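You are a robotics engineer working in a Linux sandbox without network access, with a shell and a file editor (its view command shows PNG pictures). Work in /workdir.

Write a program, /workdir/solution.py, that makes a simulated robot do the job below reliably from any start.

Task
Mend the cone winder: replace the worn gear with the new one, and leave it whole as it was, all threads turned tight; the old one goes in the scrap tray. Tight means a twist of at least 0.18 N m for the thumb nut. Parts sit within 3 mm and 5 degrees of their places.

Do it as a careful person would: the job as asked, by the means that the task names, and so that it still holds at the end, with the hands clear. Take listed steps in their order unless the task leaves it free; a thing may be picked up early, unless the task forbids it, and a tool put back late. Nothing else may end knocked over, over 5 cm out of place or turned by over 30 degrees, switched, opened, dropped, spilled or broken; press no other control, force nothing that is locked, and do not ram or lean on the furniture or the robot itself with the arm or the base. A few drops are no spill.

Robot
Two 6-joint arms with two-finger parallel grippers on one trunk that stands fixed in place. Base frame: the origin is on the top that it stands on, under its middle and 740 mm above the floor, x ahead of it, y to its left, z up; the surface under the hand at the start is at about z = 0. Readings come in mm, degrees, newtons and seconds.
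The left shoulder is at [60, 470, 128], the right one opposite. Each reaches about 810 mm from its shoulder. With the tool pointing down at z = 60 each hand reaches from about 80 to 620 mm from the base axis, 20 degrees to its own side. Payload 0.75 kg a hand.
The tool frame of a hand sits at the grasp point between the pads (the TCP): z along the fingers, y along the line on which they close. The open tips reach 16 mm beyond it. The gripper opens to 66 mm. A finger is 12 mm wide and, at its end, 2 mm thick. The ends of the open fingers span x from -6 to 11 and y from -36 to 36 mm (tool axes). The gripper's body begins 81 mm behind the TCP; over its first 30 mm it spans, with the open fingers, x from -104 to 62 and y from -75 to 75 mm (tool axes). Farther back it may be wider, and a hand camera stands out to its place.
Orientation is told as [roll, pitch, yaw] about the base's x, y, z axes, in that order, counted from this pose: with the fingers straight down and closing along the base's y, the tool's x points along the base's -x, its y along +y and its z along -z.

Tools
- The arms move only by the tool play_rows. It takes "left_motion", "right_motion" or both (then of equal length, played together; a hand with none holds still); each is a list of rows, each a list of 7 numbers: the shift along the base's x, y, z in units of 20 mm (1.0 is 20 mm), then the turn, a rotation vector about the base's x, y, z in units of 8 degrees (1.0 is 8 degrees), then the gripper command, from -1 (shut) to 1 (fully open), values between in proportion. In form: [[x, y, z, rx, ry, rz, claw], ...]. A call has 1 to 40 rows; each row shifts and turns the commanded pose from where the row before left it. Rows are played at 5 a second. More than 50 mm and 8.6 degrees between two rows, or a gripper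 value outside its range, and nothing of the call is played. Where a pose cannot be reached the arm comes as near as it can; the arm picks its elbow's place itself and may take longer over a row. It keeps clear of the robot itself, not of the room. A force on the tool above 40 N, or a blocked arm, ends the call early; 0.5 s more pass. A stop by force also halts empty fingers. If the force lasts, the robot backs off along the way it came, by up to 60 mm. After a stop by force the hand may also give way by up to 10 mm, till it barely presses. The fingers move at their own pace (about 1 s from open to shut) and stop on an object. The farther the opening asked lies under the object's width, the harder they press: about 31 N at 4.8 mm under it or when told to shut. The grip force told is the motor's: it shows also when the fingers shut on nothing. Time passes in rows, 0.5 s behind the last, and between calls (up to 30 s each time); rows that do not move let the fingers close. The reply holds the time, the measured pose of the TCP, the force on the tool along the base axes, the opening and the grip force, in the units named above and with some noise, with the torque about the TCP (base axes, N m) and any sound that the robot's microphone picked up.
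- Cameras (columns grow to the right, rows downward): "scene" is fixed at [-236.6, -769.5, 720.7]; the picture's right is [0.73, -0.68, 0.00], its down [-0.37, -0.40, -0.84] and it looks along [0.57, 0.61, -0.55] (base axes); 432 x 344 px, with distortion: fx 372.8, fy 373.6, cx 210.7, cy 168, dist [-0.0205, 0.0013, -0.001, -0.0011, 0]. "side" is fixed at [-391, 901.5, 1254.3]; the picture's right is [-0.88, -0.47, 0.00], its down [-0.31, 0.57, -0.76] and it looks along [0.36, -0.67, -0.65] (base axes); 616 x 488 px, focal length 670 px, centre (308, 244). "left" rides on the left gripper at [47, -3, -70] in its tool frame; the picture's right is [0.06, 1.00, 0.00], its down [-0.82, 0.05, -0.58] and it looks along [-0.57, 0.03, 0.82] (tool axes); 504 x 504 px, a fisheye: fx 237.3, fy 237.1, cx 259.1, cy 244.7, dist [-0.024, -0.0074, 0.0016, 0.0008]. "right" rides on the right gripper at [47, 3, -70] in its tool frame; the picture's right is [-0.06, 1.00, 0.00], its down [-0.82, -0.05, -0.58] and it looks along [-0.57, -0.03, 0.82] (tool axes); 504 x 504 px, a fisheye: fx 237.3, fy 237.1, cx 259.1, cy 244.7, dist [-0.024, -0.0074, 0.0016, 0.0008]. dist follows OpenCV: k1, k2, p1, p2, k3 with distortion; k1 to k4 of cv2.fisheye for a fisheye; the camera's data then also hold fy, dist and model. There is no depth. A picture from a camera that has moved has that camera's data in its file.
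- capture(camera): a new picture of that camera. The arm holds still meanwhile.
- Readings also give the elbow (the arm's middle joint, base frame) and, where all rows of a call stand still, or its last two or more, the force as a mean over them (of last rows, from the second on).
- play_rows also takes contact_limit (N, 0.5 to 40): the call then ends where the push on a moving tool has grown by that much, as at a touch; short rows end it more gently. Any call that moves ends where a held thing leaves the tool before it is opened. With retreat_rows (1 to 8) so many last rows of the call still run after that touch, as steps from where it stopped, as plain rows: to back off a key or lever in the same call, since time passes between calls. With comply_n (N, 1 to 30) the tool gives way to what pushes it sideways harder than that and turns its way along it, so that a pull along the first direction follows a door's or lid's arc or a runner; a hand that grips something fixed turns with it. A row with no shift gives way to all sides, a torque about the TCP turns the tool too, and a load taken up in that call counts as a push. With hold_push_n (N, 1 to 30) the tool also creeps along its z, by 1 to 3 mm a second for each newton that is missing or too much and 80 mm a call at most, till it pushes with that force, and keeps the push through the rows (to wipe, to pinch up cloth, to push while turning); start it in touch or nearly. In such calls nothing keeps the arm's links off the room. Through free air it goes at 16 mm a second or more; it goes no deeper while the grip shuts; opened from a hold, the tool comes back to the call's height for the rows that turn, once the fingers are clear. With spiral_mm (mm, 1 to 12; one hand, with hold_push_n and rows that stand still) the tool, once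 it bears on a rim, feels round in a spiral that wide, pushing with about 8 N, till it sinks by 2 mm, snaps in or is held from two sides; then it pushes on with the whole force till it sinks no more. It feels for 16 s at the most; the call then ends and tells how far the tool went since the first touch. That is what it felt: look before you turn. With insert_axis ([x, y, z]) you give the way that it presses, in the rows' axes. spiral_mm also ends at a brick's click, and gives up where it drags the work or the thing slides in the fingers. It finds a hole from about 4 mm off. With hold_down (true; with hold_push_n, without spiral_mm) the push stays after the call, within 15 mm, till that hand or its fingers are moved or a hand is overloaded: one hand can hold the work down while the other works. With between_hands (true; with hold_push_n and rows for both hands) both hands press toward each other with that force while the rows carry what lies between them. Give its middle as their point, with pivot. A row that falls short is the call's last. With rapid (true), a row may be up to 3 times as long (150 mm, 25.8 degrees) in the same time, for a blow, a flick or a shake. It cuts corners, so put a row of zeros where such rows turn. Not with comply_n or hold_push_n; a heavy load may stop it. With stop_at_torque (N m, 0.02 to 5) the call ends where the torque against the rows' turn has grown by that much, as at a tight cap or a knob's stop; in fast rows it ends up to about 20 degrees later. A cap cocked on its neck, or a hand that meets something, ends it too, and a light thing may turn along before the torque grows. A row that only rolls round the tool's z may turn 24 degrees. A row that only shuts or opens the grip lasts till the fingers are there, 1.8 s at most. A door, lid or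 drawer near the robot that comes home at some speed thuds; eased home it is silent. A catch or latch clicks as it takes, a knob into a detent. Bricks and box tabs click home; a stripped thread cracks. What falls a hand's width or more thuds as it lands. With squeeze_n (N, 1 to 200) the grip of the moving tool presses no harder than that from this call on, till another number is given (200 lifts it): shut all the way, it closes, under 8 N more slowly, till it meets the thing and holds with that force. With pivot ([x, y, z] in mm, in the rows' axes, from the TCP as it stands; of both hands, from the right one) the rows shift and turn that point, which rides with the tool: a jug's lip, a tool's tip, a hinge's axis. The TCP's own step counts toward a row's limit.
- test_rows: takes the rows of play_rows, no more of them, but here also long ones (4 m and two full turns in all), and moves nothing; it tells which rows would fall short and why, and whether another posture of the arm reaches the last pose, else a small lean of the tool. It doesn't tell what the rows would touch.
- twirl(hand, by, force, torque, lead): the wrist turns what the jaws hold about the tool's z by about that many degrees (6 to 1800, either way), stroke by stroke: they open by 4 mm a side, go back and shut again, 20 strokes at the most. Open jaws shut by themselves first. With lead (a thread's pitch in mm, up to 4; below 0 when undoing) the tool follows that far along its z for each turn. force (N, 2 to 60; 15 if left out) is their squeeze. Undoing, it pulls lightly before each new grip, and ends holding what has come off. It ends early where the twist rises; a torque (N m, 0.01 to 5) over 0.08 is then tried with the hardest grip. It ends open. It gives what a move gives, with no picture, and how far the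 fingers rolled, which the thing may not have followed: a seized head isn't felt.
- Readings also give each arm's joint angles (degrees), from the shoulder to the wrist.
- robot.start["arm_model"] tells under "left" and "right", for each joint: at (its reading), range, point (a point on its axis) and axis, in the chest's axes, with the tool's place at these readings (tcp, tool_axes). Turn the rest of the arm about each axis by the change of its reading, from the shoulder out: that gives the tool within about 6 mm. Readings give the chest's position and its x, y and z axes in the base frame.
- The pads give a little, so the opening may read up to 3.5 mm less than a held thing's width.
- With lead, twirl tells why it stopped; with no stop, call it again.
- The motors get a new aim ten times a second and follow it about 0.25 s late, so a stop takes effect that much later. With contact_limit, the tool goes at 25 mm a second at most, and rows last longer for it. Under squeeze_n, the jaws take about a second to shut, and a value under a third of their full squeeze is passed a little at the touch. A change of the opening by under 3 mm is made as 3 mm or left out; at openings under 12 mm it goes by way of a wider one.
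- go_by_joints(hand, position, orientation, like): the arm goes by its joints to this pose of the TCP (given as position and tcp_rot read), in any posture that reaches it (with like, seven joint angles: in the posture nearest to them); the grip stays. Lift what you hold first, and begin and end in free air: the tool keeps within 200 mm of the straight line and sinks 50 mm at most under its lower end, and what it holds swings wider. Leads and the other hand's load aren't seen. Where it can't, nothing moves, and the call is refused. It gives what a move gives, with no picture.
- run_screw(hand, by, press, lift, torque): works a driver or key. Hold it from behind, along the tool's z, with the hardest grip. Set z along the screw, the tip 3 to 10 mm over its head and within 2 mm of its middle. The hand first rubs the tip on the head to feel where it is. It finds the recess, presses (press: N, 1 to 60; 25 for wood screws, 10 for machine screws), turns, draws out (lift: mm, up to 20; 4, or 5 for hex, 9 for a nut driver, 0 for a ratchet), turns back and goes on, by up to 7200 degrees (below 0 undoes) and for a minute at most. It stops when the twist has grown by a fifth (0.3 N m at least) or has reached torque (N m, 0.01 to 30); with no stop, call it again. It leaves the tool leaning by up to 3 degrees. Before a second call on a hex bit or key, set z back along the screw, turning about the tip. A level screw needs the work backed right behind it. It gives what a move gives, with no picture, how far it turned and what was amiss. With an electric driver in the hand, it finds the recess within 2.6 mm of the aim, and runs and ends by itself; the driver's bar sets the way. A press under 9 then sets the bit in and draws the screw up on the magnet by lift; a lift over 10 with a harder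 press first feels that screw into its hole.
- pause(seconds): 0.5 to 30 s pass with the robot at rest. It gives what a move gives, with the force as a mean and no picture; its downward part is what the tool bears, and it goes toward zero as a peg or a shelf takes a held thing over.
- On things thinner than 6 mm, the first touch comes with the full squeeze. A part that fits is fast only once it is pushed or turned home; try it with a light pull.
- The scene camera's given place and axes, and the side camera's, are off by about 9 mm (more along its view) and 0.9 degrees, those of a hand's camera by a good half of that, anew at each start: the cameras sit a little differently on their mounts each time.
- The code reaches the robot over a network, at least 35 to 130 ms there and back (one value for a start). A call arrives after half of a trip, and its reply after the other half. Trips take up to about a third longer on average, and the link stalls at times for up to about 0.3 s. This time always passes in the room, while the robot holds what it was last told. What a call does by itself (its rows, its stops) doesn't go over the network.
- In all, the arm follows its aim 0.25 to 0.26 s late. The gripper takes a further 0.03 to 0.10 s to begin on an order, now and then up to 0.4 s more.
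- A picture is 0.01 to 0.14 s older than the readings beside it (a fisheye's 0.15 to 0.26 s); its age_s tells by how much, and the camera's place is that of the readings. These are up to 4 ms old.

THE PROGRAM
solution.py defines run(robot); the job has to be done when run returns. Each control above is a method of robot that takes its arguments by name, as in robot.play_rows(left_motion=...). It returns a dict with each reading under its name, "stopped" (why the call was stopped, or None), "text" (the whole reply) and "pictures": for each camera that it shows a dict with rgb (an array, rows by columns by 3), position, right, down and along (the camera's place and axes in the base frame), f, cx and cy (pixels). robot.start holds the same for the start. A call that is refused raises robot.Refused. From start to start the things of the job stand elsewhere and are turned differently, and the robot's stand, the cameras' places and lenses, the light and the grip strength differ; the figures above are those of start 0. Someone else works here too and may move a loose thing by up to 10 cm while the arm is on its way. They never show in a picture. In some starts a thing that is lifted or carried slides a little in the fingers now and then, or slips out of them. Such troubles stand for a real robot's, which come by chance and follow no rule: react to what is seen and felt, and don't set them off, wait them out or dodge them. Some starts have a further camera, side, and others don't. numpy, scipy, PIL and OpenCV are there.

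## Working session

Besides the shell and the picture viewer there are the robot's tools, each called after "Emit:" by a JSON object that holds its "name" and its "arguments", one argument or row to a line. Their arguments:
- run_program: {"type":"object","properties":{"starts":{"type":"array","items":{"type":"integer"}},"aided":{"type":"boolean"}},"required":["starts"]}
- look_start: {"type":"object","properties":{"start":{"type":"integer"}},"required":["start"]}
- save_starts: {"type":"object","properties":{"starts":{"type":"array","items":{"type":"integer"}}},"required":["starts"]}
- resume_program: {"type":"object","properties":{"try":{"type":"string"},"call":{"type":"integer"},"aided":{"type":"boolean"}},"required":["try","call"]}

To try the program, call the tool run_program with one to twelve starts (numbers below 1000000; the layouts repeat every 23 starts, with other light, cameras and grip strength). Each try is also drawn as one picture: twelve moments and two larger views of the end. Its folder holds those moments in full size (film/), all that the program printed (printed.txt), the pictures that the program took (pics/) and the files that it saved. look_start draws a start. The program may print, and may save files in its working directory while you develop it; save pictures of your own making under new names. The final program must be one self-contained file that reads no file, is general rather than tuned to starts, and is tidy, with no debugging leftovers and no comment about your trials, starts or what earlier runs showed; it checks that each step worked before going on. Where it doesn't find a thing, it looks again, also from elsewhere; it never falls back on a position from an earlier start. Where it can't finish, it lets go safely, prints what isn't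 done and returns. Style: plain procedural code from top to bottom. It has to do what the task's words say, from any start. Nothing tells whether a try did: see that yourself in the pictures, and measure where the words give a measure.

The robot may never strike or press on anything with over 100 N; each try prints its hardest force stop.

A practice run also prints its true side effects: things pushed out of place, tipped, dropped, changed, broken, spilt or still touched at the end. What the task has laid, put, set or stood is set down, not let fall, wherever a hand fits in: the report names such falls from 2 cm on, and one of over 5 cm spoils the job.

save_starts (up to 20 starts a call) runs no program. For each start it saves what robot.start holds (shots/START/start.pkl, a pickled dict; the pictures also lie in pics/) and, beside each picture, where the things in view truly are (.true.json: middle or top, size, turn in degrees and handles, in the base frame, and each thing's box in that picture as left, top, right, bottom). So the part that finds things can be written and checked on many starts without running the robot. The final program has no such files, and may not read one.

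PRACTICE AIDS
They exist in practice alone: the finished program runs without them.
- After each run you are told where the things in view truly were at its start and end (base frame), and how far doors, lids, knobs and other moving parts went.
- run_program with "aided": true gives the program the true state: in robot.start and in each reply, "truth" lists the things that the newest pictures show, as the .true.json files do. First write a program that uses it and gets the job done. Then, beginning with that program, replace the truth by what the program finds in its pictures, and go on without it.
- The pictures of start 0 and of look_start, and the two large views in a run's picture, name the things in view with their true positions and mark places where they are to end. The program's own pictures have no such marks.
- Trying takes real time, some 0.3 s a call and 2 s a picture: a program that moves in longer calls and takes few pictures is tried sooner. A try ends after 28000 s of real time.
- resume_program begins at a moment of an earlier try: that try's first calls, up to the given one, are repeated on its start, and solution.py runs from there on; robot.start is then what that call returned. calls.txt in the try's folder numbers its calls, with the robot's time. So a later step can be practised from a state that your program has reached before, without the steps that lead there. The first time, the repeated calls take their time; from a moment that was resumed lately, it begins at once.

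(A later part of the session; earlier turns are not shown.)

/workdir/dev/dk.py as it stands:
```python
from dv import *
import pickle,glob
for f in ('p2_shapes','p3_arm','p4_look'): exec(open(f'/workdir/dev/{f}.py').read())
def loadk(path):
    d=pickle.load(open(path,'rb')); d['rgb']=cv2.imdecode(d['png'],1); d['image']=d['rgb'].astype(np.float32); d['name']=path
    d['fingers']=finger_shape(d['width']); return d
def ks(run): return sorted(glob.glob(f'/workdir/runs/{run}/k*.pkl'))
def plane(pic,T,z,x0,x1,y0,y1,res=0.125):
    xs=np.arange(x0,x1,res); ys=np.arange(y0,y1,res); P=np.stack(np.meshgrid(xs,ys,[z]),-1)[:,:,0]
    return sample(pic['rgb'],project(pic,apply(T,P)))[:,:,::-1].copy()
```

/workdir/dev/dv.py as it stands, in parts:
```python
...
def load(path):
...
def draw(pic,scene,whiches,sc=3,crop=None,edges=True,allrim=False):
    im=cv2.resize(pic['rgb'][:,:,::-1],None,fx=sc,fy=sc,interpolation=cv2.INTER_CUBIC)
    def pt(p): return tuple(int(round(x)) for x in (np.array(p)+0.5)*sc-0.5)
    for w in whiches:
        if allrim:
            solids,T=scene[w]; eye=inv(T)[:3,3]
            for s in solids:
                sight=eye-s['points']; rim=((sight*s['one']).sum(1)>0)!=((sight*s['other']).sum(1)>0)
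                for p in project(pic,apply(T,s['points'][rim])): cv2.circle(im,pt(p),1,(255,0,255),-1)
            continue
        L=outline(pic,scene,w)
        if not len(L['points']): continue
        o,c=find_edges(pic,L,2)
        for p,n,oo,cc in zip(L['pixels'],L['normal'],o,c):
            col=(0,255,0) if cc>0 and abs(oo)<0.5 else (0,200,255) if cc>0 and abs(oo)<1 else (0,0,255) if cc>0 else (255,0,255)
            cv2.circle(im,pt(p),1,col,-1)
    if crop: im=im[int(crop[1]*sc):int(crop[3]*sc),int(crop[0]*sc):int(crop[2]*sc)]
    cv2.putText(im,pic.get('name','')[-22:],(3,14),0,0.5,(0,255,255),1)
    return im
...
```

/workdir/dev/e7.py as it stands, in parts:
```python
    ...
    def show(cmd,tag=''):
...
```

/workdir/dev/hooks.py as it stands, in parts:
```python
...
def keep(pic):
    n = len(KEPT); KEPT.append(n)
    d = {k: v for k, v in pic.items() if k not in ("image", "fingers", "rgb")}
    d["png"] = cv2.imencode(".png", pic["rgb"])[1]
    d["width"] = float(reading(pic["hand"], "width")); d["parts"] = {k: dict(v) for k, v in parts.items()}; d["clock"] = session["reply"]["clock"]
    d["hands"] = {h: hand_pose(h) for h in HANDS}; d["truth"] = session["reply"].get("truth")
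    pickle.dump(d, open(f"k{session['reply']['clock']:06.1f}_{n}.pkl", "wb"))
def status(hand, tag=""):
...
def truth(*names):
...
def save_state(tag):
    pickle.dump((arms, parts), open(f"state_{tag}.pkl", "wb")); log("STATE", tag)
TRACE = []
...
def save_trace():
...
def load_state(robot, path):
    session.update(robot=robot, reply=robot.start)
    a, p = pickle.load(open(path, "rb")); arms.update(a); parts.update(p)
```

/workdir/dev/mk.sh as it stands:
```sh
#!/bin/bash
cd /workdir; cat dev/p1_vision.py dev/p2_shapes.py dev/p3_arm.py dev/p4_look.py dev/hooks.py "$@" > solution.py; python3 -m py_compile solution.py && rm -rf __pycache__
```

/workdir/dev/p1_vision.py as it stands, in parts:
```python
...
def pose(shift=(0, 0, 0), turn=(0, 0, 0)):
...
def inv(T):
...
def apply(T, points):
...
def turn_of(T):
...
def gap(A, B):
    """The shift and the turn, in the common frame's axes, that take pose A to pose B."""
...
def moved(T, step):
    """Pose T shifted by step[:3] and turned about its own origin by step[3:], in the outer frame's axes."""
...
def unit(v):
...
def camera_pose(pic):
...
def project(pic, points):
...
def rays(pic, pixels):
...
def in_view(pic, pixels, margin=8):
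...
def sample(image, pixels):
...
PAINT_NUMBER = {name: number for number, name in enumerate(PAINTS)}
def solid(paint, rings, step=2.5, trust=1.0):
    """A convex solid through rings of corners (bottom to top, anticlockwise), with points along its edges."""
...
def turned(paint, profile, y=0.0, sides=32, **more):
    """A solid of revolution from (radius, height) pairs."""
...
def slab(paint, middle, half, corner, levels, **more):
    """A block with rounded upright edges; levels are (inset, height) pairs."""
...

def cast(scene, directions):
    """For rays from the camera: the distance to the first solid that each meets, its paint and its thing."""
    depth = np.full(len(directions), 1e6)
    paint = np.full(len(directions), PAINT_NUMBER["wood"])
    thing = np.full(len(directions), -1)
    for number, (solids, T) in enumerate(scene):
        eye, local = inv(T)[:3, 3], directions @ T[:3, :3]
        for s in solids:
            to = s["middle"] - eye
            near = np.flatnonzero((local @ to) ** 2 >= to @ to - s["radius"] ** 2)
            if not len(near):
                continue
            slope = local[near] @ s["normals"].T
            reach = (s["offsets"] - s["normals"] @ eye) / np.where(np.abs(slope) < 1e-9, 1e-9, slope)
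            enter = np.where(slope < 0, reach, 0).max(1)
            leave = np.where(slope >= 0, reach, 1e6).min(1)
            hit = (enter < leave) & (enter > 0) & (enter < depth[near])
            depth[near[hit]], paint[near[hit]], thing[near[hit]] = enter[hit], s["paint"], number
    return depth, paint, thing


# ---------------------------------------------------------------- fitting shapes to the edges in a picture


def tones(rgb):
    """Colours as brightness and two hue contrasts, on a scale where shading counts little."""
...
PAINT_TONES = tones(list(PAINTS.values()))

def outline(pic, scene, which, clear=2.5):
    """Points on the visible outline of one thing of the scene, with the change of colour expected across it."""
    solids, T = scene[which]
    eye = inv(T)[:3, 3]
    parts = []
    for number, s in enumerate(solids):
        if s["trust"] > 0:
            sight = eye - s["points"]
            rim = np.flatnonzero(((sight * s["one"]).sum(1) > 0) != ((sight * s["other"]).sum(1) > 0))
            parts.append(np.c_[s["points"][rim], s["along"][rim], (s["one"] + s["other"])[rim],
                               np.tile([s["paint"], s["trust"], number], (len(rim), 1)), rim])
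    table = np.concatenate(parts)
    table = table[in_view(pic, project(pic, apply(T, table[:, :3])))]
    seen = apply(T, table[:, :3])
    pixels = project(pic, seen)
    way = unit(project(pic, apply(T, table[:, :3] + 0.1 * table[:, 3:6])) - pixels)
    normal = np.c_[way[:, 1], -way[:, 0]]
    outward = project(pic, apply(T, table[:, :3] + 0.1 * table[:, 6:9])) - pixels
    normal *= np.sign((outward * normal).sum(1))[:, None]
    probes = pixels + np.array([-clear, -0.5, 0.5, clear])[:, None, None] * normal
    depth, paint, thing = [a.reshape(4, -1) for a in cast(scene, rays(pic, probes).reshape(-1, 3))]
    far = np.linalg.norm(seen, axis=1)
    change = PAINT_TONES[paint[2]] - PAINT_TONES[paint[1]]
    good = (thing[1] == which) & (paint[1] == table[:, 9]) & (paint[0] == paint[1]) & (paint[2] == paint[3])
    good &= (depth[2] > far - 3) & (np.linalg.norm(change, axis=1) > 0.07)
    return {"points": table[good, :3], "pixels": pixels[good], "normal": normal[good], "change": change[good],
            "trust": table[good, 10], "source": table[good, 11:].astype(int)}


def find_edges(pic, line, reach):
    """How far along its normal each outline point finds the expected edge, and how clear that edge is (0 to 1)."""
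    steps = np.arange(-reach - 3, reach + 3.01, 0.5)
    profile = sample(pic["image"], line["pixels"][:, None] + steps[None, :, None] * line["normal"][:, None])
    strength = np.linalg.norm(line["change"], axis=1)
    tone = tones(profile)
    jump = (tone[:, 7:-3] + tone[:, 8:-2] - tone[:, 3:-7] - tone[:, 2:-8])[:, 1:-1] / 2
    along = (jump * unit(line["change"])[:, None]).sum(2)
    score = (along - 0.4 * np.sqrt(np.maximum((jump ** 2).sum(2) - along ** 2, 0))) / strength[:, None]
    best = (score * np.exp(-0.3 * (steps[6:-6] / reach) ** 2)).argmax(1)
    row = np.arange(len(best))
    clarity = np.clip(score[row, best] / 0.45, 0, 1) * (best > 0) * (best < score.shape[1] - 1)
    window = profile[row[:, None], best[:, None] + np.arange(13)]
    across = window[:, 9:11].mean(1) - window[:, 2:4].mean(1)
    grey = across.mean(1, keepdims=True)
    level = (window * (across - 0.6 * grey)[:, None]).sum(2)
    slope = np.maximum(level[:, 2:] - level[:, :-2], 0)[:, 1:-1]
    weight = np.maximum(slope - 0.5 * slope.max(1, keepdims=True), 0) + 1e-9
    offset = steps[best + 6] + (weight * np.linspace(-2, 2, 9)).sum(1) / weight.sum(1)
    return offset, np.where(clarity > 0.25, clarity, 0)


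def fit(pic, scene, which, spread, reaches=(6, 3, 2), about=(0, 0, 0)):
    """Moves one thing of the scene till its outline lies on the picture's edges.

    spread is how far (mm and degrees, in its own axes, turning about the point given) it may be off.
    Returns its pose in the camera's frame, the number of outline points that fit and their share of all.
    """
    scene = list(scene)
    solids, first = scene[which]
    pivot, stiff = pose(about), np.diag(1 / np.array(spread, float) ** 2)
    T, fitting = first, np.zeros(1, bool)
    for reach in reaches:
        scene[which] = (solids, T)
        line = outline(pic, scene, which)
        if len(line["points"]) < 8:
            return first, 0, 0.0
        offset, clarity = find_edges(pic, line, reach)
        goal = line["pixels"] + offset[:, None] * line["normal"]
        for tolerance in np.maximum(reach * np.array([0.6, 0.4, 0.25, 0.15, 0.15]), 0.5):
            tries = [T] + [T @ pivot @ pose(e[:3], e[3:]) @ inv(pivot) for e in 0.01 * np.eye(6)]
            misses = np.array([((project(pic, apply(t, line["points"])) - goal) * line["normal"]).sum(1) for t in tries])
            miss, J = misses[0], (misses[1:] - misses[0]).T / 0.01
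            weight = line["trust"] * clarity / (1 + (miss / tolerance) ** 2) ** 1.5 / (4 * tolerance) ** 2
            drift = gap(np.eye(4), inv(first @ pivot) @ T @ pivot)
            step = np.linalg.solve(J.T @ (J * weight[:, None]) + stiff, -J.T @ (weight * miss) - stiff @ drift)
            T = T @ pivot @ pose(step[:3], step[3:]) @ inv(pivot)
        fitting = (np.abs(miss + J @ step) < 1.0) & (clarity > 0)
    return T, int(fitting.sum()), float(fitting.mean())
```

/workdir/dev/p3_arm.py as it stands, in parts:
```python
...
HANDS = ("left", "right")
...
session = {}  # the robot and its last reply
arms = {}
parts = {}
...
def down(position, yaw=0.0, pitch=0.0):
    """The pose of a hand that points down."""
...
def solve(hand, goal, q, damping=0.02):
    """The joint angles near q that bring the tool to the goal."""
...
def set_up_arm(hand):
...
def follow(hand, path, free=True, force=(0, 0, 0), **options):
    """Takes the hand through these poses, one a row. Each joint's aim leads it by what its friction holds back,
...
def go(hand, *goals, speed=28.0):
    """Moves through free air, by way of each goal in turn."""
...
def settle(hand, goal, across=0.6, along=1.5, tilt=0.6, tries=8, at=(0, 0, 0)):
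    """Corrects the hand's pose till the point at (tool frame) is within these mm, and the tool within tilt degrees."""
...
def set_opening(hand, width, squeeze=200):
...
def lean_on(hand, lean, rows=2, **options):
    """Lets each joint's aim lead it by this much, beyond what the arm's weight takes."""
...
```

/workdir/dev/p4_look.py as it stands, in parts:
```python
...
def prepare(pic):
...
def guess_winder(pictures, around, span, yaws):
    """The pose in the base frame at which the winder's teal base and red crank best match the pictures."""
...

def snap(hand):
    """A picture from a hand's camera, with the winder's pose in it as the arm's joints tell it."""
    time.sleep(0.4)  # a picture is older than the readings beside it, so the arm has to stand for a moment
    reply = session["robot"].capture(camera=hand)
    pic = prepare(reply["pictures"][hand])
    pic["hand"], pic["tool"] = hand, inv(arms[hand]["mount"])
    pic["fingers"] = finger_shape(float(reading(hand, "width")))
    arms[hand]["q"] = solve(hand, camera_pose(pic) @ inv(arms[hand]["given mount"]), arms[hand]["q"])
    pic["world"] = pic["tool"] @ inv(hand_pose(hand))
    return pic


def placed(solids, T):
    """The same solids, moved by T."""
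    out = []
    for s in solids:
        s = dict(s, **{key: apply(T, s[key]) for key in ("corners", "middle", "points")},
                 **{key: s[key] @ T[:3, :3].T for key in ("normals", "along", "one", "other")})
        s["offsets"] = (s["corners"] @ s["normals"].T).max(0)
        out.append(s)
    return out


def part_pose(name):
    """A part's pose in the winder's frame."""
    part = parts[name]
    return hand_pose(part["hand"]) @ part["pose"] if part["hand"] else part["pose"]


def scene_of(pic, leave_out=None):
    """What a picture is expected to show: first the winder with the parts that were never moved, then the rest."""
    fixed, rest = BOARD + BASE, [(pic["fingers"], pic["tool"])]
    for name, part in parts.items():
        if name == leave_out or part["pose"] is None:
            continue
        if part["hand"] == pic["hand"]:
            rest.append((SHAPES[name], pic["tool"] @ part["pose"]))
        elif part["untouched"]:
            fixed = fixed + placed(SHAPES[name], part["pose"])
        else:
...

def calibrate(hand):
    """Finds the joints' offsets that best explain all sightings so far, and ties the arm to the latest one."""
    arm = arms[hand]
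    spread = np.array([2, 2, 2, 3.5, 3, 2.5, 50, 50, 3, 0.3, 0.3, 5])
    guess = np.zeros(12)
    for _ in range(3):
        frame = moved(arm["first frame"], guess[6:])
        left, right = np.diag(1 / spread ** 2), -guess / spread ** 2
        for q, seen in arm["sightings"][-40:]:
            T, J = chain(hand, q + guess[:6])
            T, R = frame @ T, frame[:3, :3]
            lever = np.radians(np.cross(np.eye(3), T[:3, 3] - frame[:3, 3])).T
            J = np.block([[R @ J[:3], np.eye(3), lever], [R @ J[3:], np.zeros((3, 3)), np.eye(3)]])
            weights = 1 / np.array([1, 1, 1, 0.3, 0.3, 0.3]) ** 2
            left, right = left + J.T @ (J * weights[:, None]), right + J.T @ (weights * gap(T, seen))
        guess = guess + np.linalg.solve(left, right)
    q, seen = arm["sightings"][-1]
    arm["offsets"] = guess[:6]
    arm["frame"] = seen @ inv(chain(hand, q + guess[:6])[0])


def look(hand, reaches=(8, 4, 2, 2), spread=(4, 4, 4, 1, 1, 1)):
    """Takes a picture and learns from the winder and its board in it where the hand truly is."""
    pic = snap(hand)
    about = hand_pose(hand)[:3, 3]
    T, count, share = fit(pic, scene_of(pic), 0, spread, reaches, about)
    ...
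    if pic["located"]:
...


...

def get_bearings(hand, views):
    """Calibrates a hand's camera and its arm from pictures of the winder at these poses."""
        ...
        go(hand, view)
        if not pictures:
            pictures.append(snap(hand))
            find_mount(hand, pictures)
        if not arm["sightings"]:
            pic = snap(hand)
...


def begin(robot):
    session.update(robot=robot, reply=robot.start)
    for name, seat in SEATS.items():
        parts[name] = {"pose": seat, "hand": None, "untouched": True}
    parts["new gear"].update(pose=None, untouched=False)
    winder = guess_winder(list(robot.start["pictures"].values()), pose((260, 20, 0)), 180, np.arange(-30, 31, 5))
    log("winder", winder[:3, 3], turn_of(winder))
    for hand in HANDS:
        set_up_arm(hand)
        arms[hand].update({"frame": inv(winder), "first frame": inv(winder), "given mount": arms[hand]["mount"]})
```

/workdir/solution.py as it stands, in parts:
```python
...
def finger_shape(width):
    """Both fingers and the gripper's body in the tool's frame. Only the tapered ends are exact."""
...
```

View /workdir/v/a.png

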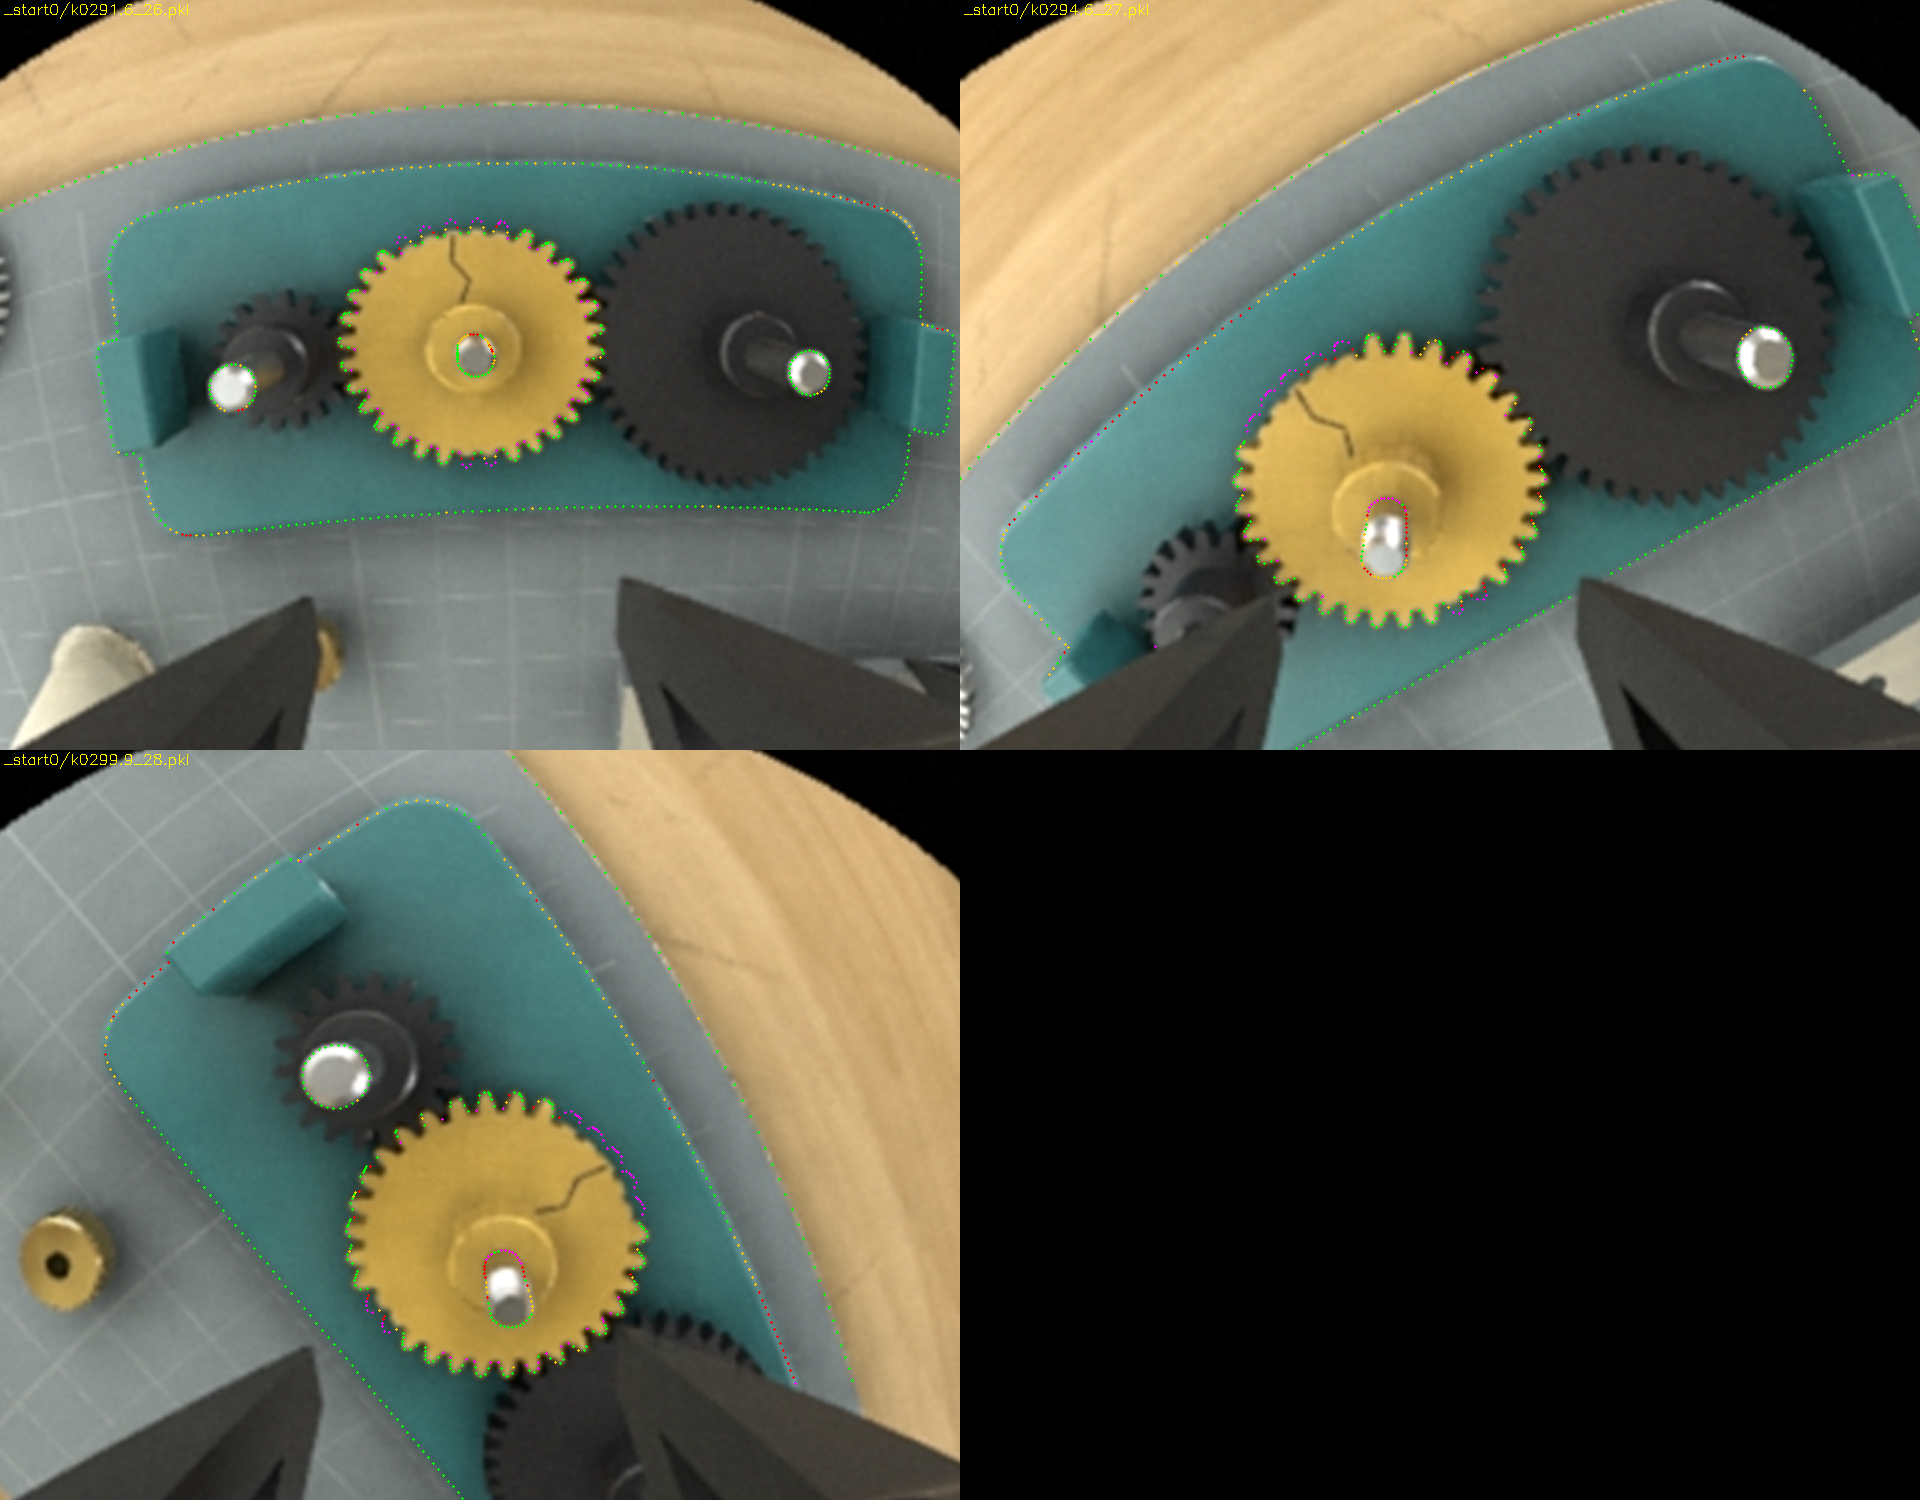

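```bash
cd /workdir; mkdir -p dev/old; cp dev/p?_*.py dev/hooks.py dev/x_common.py dev/old/; python3 - <<'E'
s=open('dev/p1_vision.py').read()
a=s.index('def cast(scene'); b=s.index('# ---------------------------------------------------------------- fitting')
s=s[:a]+'''def cast(scene, directions):
    """For rays from the camera: the distance to the first solid that each meets, its paint and its thing's name.

    A scene holds, under each thing's name, its solids and its pose in the camera's frame.
    """
    depth = np.full(len(directions), 1e6)
    paint = np.full(len(directions), PAINT_NUMBER["wood"])
    thing = np.full(len(directions), "table", object)
    for name, (solids, T) in scene.items():
        eye, local = inv(T)[:3, 3], directions @ T[:3, :3]
        for s in solids:
            to = s["middle"] - eye
            near = np.flatnonzero((local @ to) ** 2 >= to @ to - s["radius"] ** 2)
            if not len(near):
                continue
            slope = local[near] @ s["normals"].T
            reach = (s["offsets"] - s["normals"] @ eye) / np.where(np.abs(slope) < 1e-9, 1e-9, slope)
            enter = np.where(slope < 0, reach, 0).max(1)
            leave = np.where(slope >= 0, reach, 1e6).min(1)
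            hit = (enter < leave) & (enter > 0) & (enter < depth[near])
            depth[near[hit]], paint[near[hit]], thing[near[hit]] = enter[hit], s["paint"], name
    return depth, paint, thing


'''+s[b:]
a=s.index('def outline(')
b=s.index('def find_edges')
s=s[:a]+'''def outline(pic, scene, names, clear=2.5):
    """Points on the visible outline of these things, with the change of colour expected across it."""
    rows = [np.zeros((0, 15))]
    for number, name in enumerate(names):
        solids, T = scene[name]
        eye = inv(T)[:3, 3]
        for s in solids:
            sight = eye - s["points"]
            rim = (((sight * s["one"]).sum(1) > 0) != ((sight * s["other"]).sum(1) > 0)) & (s["trust"] > 0)
            rows.append(np.c_[s["points"][rim], apply(T, s["points"][rim]), s["along"][rim] @ T[:3, :3].T,
                              (s["one"] + s["other"])[rim] @ T[:3, :3].T,
                              np.tile([s["paint"], s["trust"], number], (rim.sum(), 1))])
    table = np.concatenate(rows)
    table = table[in_view(pic, project(pic, table[:, 3:6]))]
    seen, owner = table[:, 3:6], table[:, 14].astype(int)
    pixels = project(pic, seen)
    way = unit(project(pic, seen + 0.1 * table[:, 6:9]) - pixels)
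    normal = np.c_[way[:, 1], -way[:, 0]]
    normal *= np.sign(((project(pic, seen + 0.1 * table[:, 9:12]) - pixels) * normal).sum(1))[:, None]
    probes = pixels + np.array([-clear, -0.5, 0.5, clear])[:, None, None] * normal
    depth, paint, thing = [a.reshape(4, -1) for a in cast(scene, rays(pic, probes).reshape(-1, 3))]
    change = PAINT_TONES[paint[2]] - PAINT_TONES[paint[1]]
    good = (thing[1] == np.array(names, object)[owner]) & (paint[1] == table[:, 12])
    good &= (paint[0] == paint[1]) & (paint[2] == paint[3])
    good &= (depth[2] > np.linalg.norm(seen, axis=1) - 3) & (np.linalg.norm(change, axis=1) > 0.07)
    return {"points": table[good, :3], "pixels": pixels[good], "normal": normal[good], "change": change[good],
            "trust": table[good, 13], "owner": owner[good]}


'''+s[b:]
a=s.index('def fit(')
s=s[:a]+'''def fit(pic, scene, names, movers, reaches):
    """Moves things of the scene till the outlines of those named lie on the picture's edges.

    Each mover is (the things that move as one, the frame that they move in, how far they may be off in its axes).
    Returns the new scene and, for each name, how many points of its outline fit and their share of all.
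    """
    spread = np.concatenate([mover[2] for mover in movers]).astype(float)
    free, steps = np.flatnonzero(spread), np.zeros(len(spread))

    def scene_at(steps):
        out = dict(scene)
        for (things, frame, _), step in zip(movers, steps.reshape(-1, 6)):
            move = frame @ pose(step[:3], step[3:]) @ inv(frame)
            out.update({name: (out[name][0], move @ out[name][1]) for name in things})
        return out

    def misses(steps):
        now = scene_at(steps)
        T = np.array([now[name][1] for name in names])[line["owner"]]
        seen = np.einsum("nij,nj->ni", T[:, :3, :3], line["points"]) + T[:, :3, 3]
        return ((project(pic, seen) - goal) * line["normal"]).sum(1)

    for reach in reaches:
        line = outline(pic, scene_at(steps), names)
        if len(line["points"]) < 8:
            return scene, {name: (0, 0.0) for name in names}
        offset, clarity = find_edges(pic, line, reach)
        goal = line["pixels"] + offset[:, None] * line["normal"]
        miss = misses(steps)
        J = np.transpose([misses(steps + 0.01 * e) - miss for e in np.eye(len(steps))[free]]) / 0.01
        for tolerance in np.maximum(reach * np.array([0.6, 0.4, 0.25, 0.15, 0.15]), 0.5):
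            weight = line["trust"] * clarity / (1 + (miss / tolerance) ** 2) ** 1.5 / (4 * tolerance) ** 2
            stiff = 1 / spread[free] ** 2
            steps[free] -= np.linalg.solve(J.T @ (J * weight[:, None]) + np.diag(stiff),
                                           J.T @ (weight * miss) + stiff * steps[free])
            miss = misses(steps)
    fitting = (np.abs(miss) < 1.0) & (clarity > 0)
    counts = [fitting[line["owner"] == number] for number in range(len(names))]
    return scene_at(steps), {name: (int(c.sum()), c.sum() / max(len(c), 1)) for name, c in zip(names, counts)}
'''
open('dev/p1_vision.py','w').write(s)
E
cat > dev/p2_shapes.py <<'E'


# ---------------------------------------------------------------- the winder, its parts and the fingers
# The room's frame has its origin on the table under the winder's middle pin as it stands at first; y runs along the
# row of gears towards the crank, z is up. A part's own frame has its origin on its axis, in its underside.

MAT_Z = 11.0
DRIVE_Y, SPINDLE_Y = 72.0, -50.0


def shaft_shape(y, gear_radius):
    return [turned("black", [(gear_radius, 32), (gear_radius, 40)], y, trust=0),
            turned("black", [(11, 40), (11, 56)], y),
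            turned("black", [(5, 56), (5, 82.5)], y, trust=0),
            turned("steel", [(5.1, 82.5), (3.5, 84)], y, step=1)]


def gear_shape(paint, teeth=0):
    solids = [turned(paint, [(11, 8), (11, 24)]), turned("hole", [(4.2, 24), (4.2, 24.05)], step=1)]
    if not teeth:
        return solids + [turned(paint, [(32.5, 0), (32.5, 8)], sides=64, trust=0.3)]
    tooth = np.array([(29, -2.2, 0), (34, -0.85, 0), (34, 0.85, 0), (29, 2.2, 0)])
    rings = [apply(pose(turn=(0, 0, angle)), tooth) for angle in np.arange(teeth) * 360 / teeth]
    solids += [solid(paint, [ring, ring + 8 * Z], step=2) for ring in rings]
    return solids + [turned(paint, [(29.5, 0), (29.5, 8)], sides=64, trust=0)]


SHAPES = {
    "board": [slab("mat", (64.9, -80.3), (139.0, 359.6), 0.1, [(0, 10.6), (0, 10.9)], step=5)],
    "base": [slab("teal", (0, 20), (51.9, 121.5), 15.4,
                  [(1.6, 14.8), (0.5, 15.3), (0, 16.4), (1, 28.6), (1.5, 29.8), (2.7, 30.3)]),
             slab("teal", (0, 127.8), (15.5, 6.6), 2, [(0, 30), (0, 56), (1, 57)]),
             slab("teal", (0, -87.8), (15.5, 6.6), 2, [(0, 30), (0, 56), (1, 57)]),
             turned("steel", [(3.9, 30), (3.9, 77), (3, 78)], trust=0),
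             *shaft_shape(DRIVE_Y, 42), *shaft_shape(SPINDLE_Y, 20)],
    "worn gear": gear_shape("yellow"),
    "new gear": gear_shape("white"),
    "bridge": [slab("steel", (0, 20), (15, 116), 0.1, [(0, -0.2), (0, 10)]),
               *[turned("hole", [(r, 10), (r, 10.05)], y, step=1) for r, y in ((5.55, SPINDLE_Y), (4.7, 0), (5.55, DRIVE_Y))]],
    "nut": [turned("brass", [(8.5, 0), (8.5, 5.3)]), turned("brass", [(13.5, 5.3), (13.5, 15.1), (12.5, 16.1)]),
            turned("hole", [(4, 16.1), (4, 16.15)], step=1, trust=0)],
    "head": [turned("cream", [(22.5, 0), (23.2, 0.7), (23.2, 3), (22.5, 3.7)]),
             turned("cream", [(18.2, 3.7), (18.19, 15), (12.65, 65.3), (8.4, 70)])],
    "crank": [turned("red", [(12.3, 0), (13, 0.7), (13, 24.7), (12.3, 25.4)]),
              slab("red", (0, 23.3), (7.6, 23.3), 2, [(0, 18.1), (0, 23.7)]),
              turned("black", [(4.3, 24), (7.9, 32), (8.45, 49.7), (4.65, 54)], 38.1)],
    "tray": [slab("red", (0, 0), (52.5, 52.5), 5, [(0, 0), (0, 4)]),
             *[slab("red", 50.2 * side, 2.3 + 48 * np.abs(side[::-1]), 2, [(0, 4), (0, 22)])
               for side in np.r_[np.eye(2), -np.eye(2)]]],
}
TOOTHED = {"worn gear": gear_shape("yellow", 32), "new gear": gear_shape("white", 32)}
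SEATS = {
    "worn gear": pose((0, 0, 32)), "new gear": pose((0, 0, 32)), "bridge": pose((0, 0, 57)), "nut": pose((0, 0, 67)),
    "head": pose((0, SPINDLE_Y, 69)), "crank": pose((0, DRIVE_Y, 69)),
}


E
sed -n '/^def finger_shape/,$p' dev/old/p2_shapes.py >> dev/p2_shapes.py
python3 - <<'E'
s=open('/workdir/dev/p4_look.py').read()
a=s.index('def snap(hand)'); b=s.index('def calibrate')
s=s[:a]+'''def snap(hand):
    """A picture from a hand's camera, with the room's pose in it as the arm's joints tell it."""
    time.sleep(0.4)  # a picture is older than the readings beside it, so the arm has to stand for a moment
    reply = session["robot"].capture(camera=hand)
    pic = prepare(reply["pictures"][hand])
    pic["hand"], pic["tool"] = hand, inv(arms[hand]["mount"])
    pic["fingers"] = finger_shape(float(reading(hand, "width")))
    arms[hand]["q"] = solve(hand, camera_pose(pic) @ inv(arms[hand]["given mount"]), arms[hand]["q"])
    pic["room"] = pic["tool"] @ inv(hand_pose(hand))
    return pic


def frame_of(holder):
    """The pose in the room of what a part can be on: the room itself, a hand or another part."""
    if holder == "room":
        return np.eye(4)
    return hand_pose(holder) if holder in HANDS else frame_of(parts[holder]["on"]) @ parts[holder]["pose"]


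def note(name, holder, T):
    """Remembers that a part is on this holder, at pose T in the room."""
    parts[name] = {"on": holder, "pose": inv(frame_of(holder)) @ T}


def other(hand):
    return HANDS[1 - HANDS.index(hand)]


def scene_of(pic):
    """What a picture is expected to show."""
    hand = pic["hand"]
    scene = {name: (SHAPES[name], pic["room"] @ frame_of(name)) for name in parts}
    scene.update({name: (SHAPES[name], pic["tool"] @ part["pose"]) for name, part in parts.items() if part["on"] == hand})
    scene[hand] = (pic["fingers"], pic["tool"])
    scene[other(hand)] = (finger_shape(float(reading(other(hand), "width"))), pic["room"] @ hand_pose(other(hand)))
    return scene


'''+s[b:]
a=s.index('def look('); b=s.index('def get_bearings')
s=s[:a]+'''def look(hand, reaches=(8, 4, 2, 2), spread=(4, 4, 4, 1, 1, 1), base_spread=1.0):
    """Takes a picture and learns from the board and the winder in it where the hand and the winder truly are."""
    pic = snap(hand)
    scene = scene_of(pic)
    winder = ["base"] + [name for name, part in parts.items() if part["on"] == "base"]
    outside = [name for name in scene if name != hand and parts.get(name, {}).get("on") != hand]
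    movers = [(winder, scene["base"][1], base_spread * np.array([1, 1, 0, 0, 0, 0.5])),
              (outside, pic["room"] @ pose(hand_pose(hand)[:3, 3]), spread)]
    landmarks = ["board", "base"] + [name for name in winder if name in session["untouched"]]
    scene, quality = fit(pic, scene, landmarks, movers, reaches)
    count = sum(count for count, _ in quality.values())
    share = count / max(sum(count / share for count, share in quality.values() if count), 1)
    pic["located"] = count >= 80 and share >= 0.55
    pic["winder seen"] = pic["located"] and quality["base"][0] >= 40 and quality["base"][1] >= 0.5
    room = scene["board"][1]
    log("look", hand, {n: (c, round(float(s), 2)) for n, (c, s) in quality.items()}, gap(hand_pose(hand), inv(room) @ pic["tool"]), hand_pose(hand)[:3, 3], gap(np.eye(4), inv(room) @ scene["base"][1])[[0, 1, 5]])
    if pic["located"]:
        pic["room"] = room
        arms[hand]["sightings"].append((arms[hand]["q"], inv(room) @ pic["tool"]))
        calibrate(hand)
    if pic["winder seen"]:
        note("base", "room", inv(room) @ scene["base"][1])
    keep(pic)
    return pic


def find_mount(hand, pic):
    """Finds how the camera sits on the hand from the fingers' outline."""
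    given = inv(arms[hand]["given mount"])
    backdrop = [slab("mat", (0, 0), (3000, 3000), 1, [(0, 200), (0, 210)], step=1e4, trust=0)]

    def fitted(T, spread, reaches):
        scene = {hand: (pic["fingers"], T), "backdrop": (backdrop, given)}
        scene, quality = fit(pic, scene, [hand], [([hand], T, spread)], reaches)
        return (*quality[hand], scene[hand][1])

    shifts = np.r_[np.zeros((1, 3)), 5 * np.eye(3), -5 * np.eye(3)]
    tries = [fitted(given @ pose(shift), (4, 4, 4, 0.1, 0.1, 0.1), (14, 8, 4, 2)) for shift in shifts]
    count, share, T = fitted(max(tries, key=lambda found: found[0])[2], (2, 2, 2, 0.3, 0.3, 0.3), (4, 2, 2))
    log("mount", hand, count, round(share, 2), gap(arms[hand]["given mount"], inv(T)))
    if share > 0.7:
        arms[hand]["mount"] = inv(T)
    return share > 0.7


def tooth_phase(pic, T):
    """The turn about its axis that puts the teeth of a gear at pose T (camera's frame) on those in the picture."""
    a = np.radians(np.arange(0, 360, 1.0))
    ring = apply(T, np.c_[32 * np.cos(a), 32 * np.sin(a), np.full(360, 8.0)])
    level = tones(sample(pic["image"], project(pic, ring)[None]))[0, :, 0]
    return np.degrees(np.angle(((level - level.mean()) * np.exp(32j * a)).sum())) / 32


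def refit(pic, name, spread, reaches=(8, 4, 2, 2), about=None):
    """Fits a part near where it is thought to be. Returns its pose in the room, and how well it fits.

    spread is in the part's own axes, or in those of the frame about (given in the room).
    """
    scene = scene_of(pic)
    frame = scene[name][1] if about is None else pic["room"] @ about
    scene, quality = fit(pic, scene, [name], [([name], frame, spread)], reaches)
    if name in TOOTHED:
        T = scene[name][1]
        T = T @ pose(turn=(0, 0, tooth_phase(pic, T)))
        scene[name] = (TOOTHED[name], T)
        movers = [([name], T, (0, 0, 0, 0, 0, 3)), ([name], T if about is None else frame, spread)]
        scene, quality = fit(pic, scene, [name], movers, (3, 2, 2))
    T = inv(pic["room"]) @ scene[name][1]
    log("refit", name, quality[name][0], round(quality[name][1], 2), T[:3, 3], T[:3, 2] * 57.3, gap(frame_of(name), T))
    return T, quality[name]


'''+s[b:]
s=s.replace('''        if not pictures:
            pictures.append(snap(hand))
            find_mount(hand, pictures)
''','''        if not pictures:
            pictures.append(snap(hand))
            find_mount(hand, pictures[0])
''')
a=s.index('def begin(')
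s=s[:a]+'''def begin(robot):
    session.update(robot=robot, reply=robot.start, untouched={"bridge", "nut", "head", "crank"})
    parts.update({name: {"on": "room", "pose": np.eye(4)} for name in ("board", "base")})
    parts.update({name: {"on": "base", "pose": seat} for name, seat in SEATS.items() if name != "new gear"})
    winder = guess_winder(list(robot.start["pictures"].values()), pose((260, 20, 0)), 180, np.arange(-30, 31, 5))
    log("winder", winder[:3, 3], turn_of(winder))
    for hand in HANDS:
        set_up_arm(hand)
        arms[hand].update({"frame": inv(winder), "first frame": inv(winder), "given mount": arms[hand]["mount"]})
'''
open('/workdir/dev/p4_look.py','w').write(s)
s=open('/workdir/dev/hooks.py').read()
s=s.replace('''pickle.dump((arms, parts), open(f"state_{tag}.pkl", "wb"))''','''pickle.dump((arms, parts, {k: v for k, v in session.items() if k not in ("robot", "reply")}), open(f"state_{tag}.pkl", "wb"))''')
s=s.replace('''a, p = pickle.load(open(path, "rb")); arms.update(a); parts.update(p)''','''a, p, *s = pickle.load(open(path, "rb")); arms.update(a); parts.update(p); session.update(*s)''')
s=s.replace('''d["hands"] =''','''d["widths"] = {h: float(reading(h, "width")) for h in HANDS}; d["untouched"] = set(session["untouched"]); d["hands"] =''')
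open('/workdir/dev/hooks.py','w').write(s)
E
cat > dev/x_common.py <<'E'
TIP=np.array([3.6,0,16])
def tips(p,yaw,pitch=0): return down(p,yaw,pitch)@pose(-TIP)
def up(T,h): return moved(T,(0,0,h))
def ramp(a,b,n): return [moved(a,gap(a,b)*(i+1)/n) for i in range(n)]
def convert():
    old=dict(parts); parts.clear(); session['untouched']=set()
    parts.update({name: {"on": "room", "pose": np.eye(4)} for name in ("board", "base")})
    for n,p in old.items():
        if p['pose'] is not None: parts[n]={'on':p['hand'] or ('base' if p['untouched'] else 'room'),'pose':p['pose']}
def inhand(h,name,pic=None,spread=(2,0.7,2,1,3,1)):
    pic=pic or look(h)
    T,q=refit(pic,name,spread,(6,3,2,2),hand_pose(h)@pose(TIP-(0,0,4)))
    note(name,h,T); return q
def pick(h,name,local,w,lift):
    set_opening(h,w)
    G=frame_of(name)@local
    go(h,up(G,70)); p=look(h); 
    if parts[name]['on']=='room':
        T,q=refit(p,name,(6,6,1,1,1,0),(12,6,3,2)); note(name,'room',pose(T[:3,3]))
    G=frame_of(name)@local
    go(h,up(G,25),speed=15); p=look(h)
    T,q=refit(p,name,(2,2,1,1,1,0)); 
    if parts[name]['on']=='room': note(name,'room',pose(T[:3,3]))
    G=frame_of(name)@local
    go(h,up(G,4),speed=10); settle(h,G); lean_on(h,np.zeros(6)); set_opening(h,0); status(h,'shut'); note(name,h,frame_of(name)); inhand(h,name)
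    G=hand_pose(h)
    for dz in lift:
        follow(h,ramp(hand_pose(h),up(G,dz),4),free=False); status(h,'lift')
    truth(name,'base'); inhand(h,name)
def aim_at(h,name,P,yaw):
    """hand pose that puts the held part's axis at P, with the hand's yaw kept"""
    G=P@inv(parts[name]['pose'])
    x=-G[:3,0]; d=yaw-np.degrees(np.arctan2(x[1],x[0]))
    return P@pose(turn=(0,0,d))@inv(parts[name]['pose'])
E
cat > dev/e11.py <<'E'
def run(robot):
    load_state(robot,'/workdir/runs/018_start0/state_open.pkl'); convert()
    note('tray','room',pose((15,-350,11))); note('new gear','room',pose((-47,-182,11)))
    h='right'
    go(h,down((0,0,140),-85))
    pick(h,'worn gear',tips((0,0,11),-85),44,(5,15,30,55))
    go(h,tips((0,-60,110),-85),tips((15,-350,75),-30)); p=look(h); refit(p,'tray',(5,5,0,0,0,5)); inhand(h,'worn gear',p)
    G=aim_at(h,'worn gear',pose((15,-350,15)),-30)
    go(h,up(G,8)); follow(h,ramp(hand_pose(h),up(G,-2),4),free=False); status(h,'put'); lean_on(h,np.zeros(6)); set_opening(h,44); note('worn gear','room',frame_of('worn gear')); truth('worn')
    go(h,up(G,90)); look(h)
    pick(h,'new gear',tips((0,0,11),-60),44,(10,30))
    go(h,up(hand_pose(h),50)); inhand(h,'new gear')
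    S=frame_of('base')@SEATS['new gear']
    go(h,aim_at(h,'new gear',up(S,60),-85)); inhand(h,'new gear')
    for i in range(2):
        S=frame_of('base')@SEATS['new gear']
        settle(h,aim_at(h,'new gear',up(S,49),-85),0.4,1,0.5,at=parts['new gear']['pose'][:3,3]); inhand(h,'new gear'); truth('new')
    save_state('gearover')
    for dz in (44,40,30,20,10,5,0,-2):
        S=frame_of('base')@SEATS['new gear']
        follow(h,ramp(hand_pose(h),aim_at(h,'new gear',up(S,dz),-85),4),free=False); status(h,f'in {dz}'); truth('new','base')
    inhand(h,'new gear'); lean_on(h,np.zeros(6)); set_opening(h,44); note('new gear','base',frame_of('new gear')); truth('gear')
    go(h,up(hand_pose(h),70)); p=look(h); refit(p,'new gear',(1,1,5,1,1,0))
    save_state('gearin'); save_trace()
E
dev/mk.sh dev/x_common.py dev/e11.py; cd dev; cat > dv.py.new <<'E'
E
python3 - <<'E'
s=open('dv.py').read()
s=s.replace("L=outline(pic,scene,w)","L=outline(pic,scene,[w])")
open('dv.py','w').write(s)
s=open('dk.py').read()
s+='''
def log(*a): print(*a)
def keep(p): pass
def enter(p):
    """make the offline state equal to that of picture p"""
    global hand_pose, reading
    parts.clear(); parts.update({k:dict(v) for k,v in p['parts'].items()}); session['untouched']=p.get('untouched',set())
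    hand_pose=lambda h:p['hands'][h]
    reading=lambda h,n:p['widths'][h]
'''
open('dk.py','w').write(s)
E
rm dv.py.new; python3 - <<'E'
from dk import *
import dk,time
p=loadk(ks('018_start0')[27]); p['room']=p['world']; p['widths']={'left':29,'right':44}
old=p['parts']; P={name: {"on": "room", "pose": np.eye(4)} for name in ("board", "base")}
for n,q in old.items():
    if q['pose'] is not None: P[n]={'on':q['hand'] or ('base' if q['untouched'] else 'room'),'pose':q['pose']}
P['new gear']={'on':'room','pose':pose((-47,-182,11))}
p['parts']=P; enter(p)
t=time.time(); refit(p,'worn gear',(2,2,2,2,2,0)); print(time.time()-t); refit(p,'new gear',(3,3,1,1,1,0));refit(p,'nut',(3,3,1,1,1,0))
dk.snap=lambda h:p; arms['right']={'sightings':[],'q':0}; dk.calibrate=lambda h:0
t=time.time(); look('right'); print(time.time()-t)
E
```

```text
refit worn gear 145 0.66 [ 0.32 -0.17 32.35] [ 0.21  0.28 57.3 ] [ 0.32 -0.17  0.35 -0.27  0.23  5.39]
0.0514531135559082
refit new gear 64 0.82 [ -47.58 -184.04   11.35] [ 0.11 -0.   57.3 ] [-0.58 -2.04  0.35  0.01  0.11  3.49]
refit nut 45 0.98 [ 99.66 -62.27  11.09] [ 0.02 -0.05 57.3 ] [-0.34 -2.27  0.09  0.05  0.02 -0.  ]
look right {'board': (102, 0.98), 'base': (259, 0.92)} [-1.03 -0.   -1.04  0.17 -0.52  0.03] [  7.87   3.64 112.79] [-0.66  0.   -0.1 ]
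0.04284787178039551
```

Emit:
{"name": "resume_program", "arguments": {
  "try": "018_start0",
  "call": 234,
  "aided": true
}}

```text
start 0: the program ran to its end; ended at 391 s after 85 calls; force stops 0; side effects: winder bridge is still touched; picture: runs/019_start0/film.png
truly, at the start (base frame, mm): drive gear middle [255.0, 82.0, 58.0], turned -90.0 degrees; spindle gear middle [255.0, -40.0, 58.0], turned -90.0 degrees; new gear middle [208.0, -172.0, 23.0], turned -121.0 degrees; bridge plate middle [255.0, 30.0, 62.0], turned -90.0 degrees; thumb nut middle [255.0, 10.0, 75.0], turned -90.0 degrees; winding head middle [255.0, -40.0, 104.0], turned -90.0 degrees; winder crank middle [255.0, 99.0, 96.0], turned -90.0 degrees; worn gear middle [255.0, 10.0, 44.0], turned -84.0 degrees; scrap tray top [270.0, -340.0, 15.0], turned -90.0 degrees; cone winder base middle [255.0, 30.0, 44.0], turned -90.0 degrees; cone winder project board middle [320.0, -70.0, 6.0], turned -90.0 degrees; scrap tray middle [270.0, -340.0, 22.0], turned -90.0 degrees; cone winder leaflet middle [574.0, -405.0, 133.0], turned -90.0 degrees; paper tape roll middle [650.0, 220.0, 8.0], turned -90.0 degrees; blue t-shirt middle [422.0, 421.0, 34.0], its own corners (two of the hem, then the upper outer ends) [[422.0, 352.0, 2.0], [422.0, 409.0, 1.0], [516.0, 450.0, 1.0], [340.0, 362.0, 5.0]], the middle of its top edge [427.0, 512.0, 2.0], 21% lying open; ribbon reel middle [640.0, 315.0, 11.0], turned -20.0 degrees
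truly, at the end (base frame, mm): drive gear middle [255.0, 82.0, 58.0], turned -92.0 degrees; spindle gear middle [255.0, -40.0, 58.0], turned -90.0 degrees; new gear middle [255.0, 10.0, 44.0], turned -147.0 degrees; bridge plate middle [377.0, 170.0, 34.0], turned -90.0 degrees; winding head middle [363.0, -138.0, 46.0], turned -91.0 degrees; winder crank middle [244.0, 240.0, 33.0], turned -89.0 degrees; worn gear middle [272.0, -340.0, 27.0], turned -29.0 degrees; scrap tray top [270.0, -340.0, 15.0], turned -90.0 degrees; cone winder base middle [255.0, 30.0, 44.0], turned -90.0 degrees; cone winder project board middle [320.0, -70.0, 6.0], turned -90.0 degrees; blue t-shirt middle [422.0, 421.0, 34.0], its own corners (two of the hem, then the upper outer ends) [[422.0, 352.0, 2.0], [422.0, 409.0, 1.0], [516.0, 450.0, 1.0], [340.0, 362.0, 5.0]], the middle of its top edge [427.0, 512.0, 2.0], 21% lying open; paper tape roll middle [650.0, 220.0, 8.0], turned -90.0 degrees; ribbon reel middle [640.0, 315.0, 11.0], turned -20.0 degrees; yarn cake middle [630.0, 430.0, 30.0], turned -70.0 degrees; scrap tray middle [270.0, -340.0, 22.0], turned -90.0 degrees
.91 104.03] [  0.8   -0.14 -85.24] F [1.6, 1.9, 5.0] M [-0.08, 0.03, 0.03] w 20.0 31.4 None []
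[374] TRUE new gear [255.0, 10.0, 87.0] -147.0 0
[374] TRUE cone winder base [255.0, 30.0, 44.0] -90.0 0
[376] in 40 right [-0.54 -2.09 98.04] [  0.72  -0.07 -85.23] F [2.0, 4.3, 0.7] M [-0.08, 0.02, -0.01] w 20.0 30.7 None []
[376] TRUE new gear [255.0, 9.0, 82.0] -147.0 0
[376] TRUE cone winder base [255.0, 30.0, 44.0] -90.0 0
[377] in 30 right [-0.4  -1.91 88.53] [  0.71  -0.09 -84.6 ] F [-1.2, 1.3, 1.5] M [-0.07, 0.03, -0.01] w 20.0 31.2 None []
[377] TRUE new gear [255.0, 10.0, 72.0] -146.0 0
[377] TRUE cone winder base [255.0, 30.0, 44.0] -90.0 0
[379] in 20 right [-0.06 -1.94 78.74] [  0.79   0.   -84.77] F [-0.7, 2.2, 1.7] M [-0.08, 0.04, 0.03] w 20.0 31.1 None []
[379] TRUE new gear [255.0, 10.0, 63.0] -146.0 0
[379] TRUE cone winder base [255.0, 30.0, 44.0] -90.0 0
[380] in 10 right [-0.25 -1.93 68.68] [  1.04  -0.34 -85.13] F [-0.3, 3.4, 1.1] M [-0.1, 0.06, 0.08] w 20.0 30.6 None []
[380] TRUE new gear [255.0, 10.0, 52.0] -147.0 1
[380] TRUE cone winder base [255.0, 30.0, 44.0] -90.0 0
[382] in 5 right [-0.41 -2.04 60.29] [  0.5   -0.44 -85.13] F [0.3, 1.4, 1.0] M [0.04, 0.01, 0.01] w 20.0 31.3 None []
[382] TRUE new gear [255.0, 10.0, 44.0] -147.0 0
[382] TRUE cone winder base [255.0, 30.0, 44.0] -90.0 0
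[383] in 0 right [-0.19 -1.97 59.87] [  0.41  -0.22 -85.14] F [-0.5, 1.7, 1.5] M [-0.04, -0.06, -0.01] w 20.0 30.8 None []
[383] TRUE new gear [255.0, 10.0, 44.0] -147.0 0
[383] TRUE cone winder base [255.0, 30.0, 44.0] -90.0 0
[385] in -2 right [-0.1  -1.66 59.89] [  1.17   0.12 -85.  ] F [1.4, 3.6, 4.7] M [-0.2, 0.1, -0.01] w 19.9 30.8 None []
[385] TRUE new gear [255.0, 10.0, 44.0] -147.0 0
[385] TRUE cone winder base [255.0, 30.0, 44.0] -90.0 0
[385] look right {'board': (48, 1.0), 'base': (160, 0.85)} [-0.16  0.1   0.05  0.12 -0.03 -0.08] [ 0.16 -1.84 59.75] [-0.39  0.01  0.  ]
[385] refit new gear 114 0.86 [-0.11  0.59 32.45] [-0.08 -0.44 57.3 ] [-0.01 -0.22  0.12 -0.31  0.1  -0.93]
[389] TRUE drive gear [255.0, 82.0, 58.0] -92.0 0
[389] TRUE spindle gear [255.0, -40.0, 58.0] -90.0 0
[389] TRUE new gear [255.0, 10.0, 44.0] -147.0 0
[389] TRUE worn gear [272.0, -340.0, 27.0] -29.0 0
[390] look right {'board': (148, 1.0), 'base': (264, 0.96)} [ 0.35  0.1  -0.14 -0.12  0.01  0.07] [  0.51  -1.38 125.78] [-0.31  0.08  0.05]
[390] refit new gear 197 0.92 [ 0.    0.5  32.74] [ 0.04 -0.4  57.3 ] [ 0.29 -0.41  0.15  0.02  0.12 -0.04]
[390] STATE gearin
```

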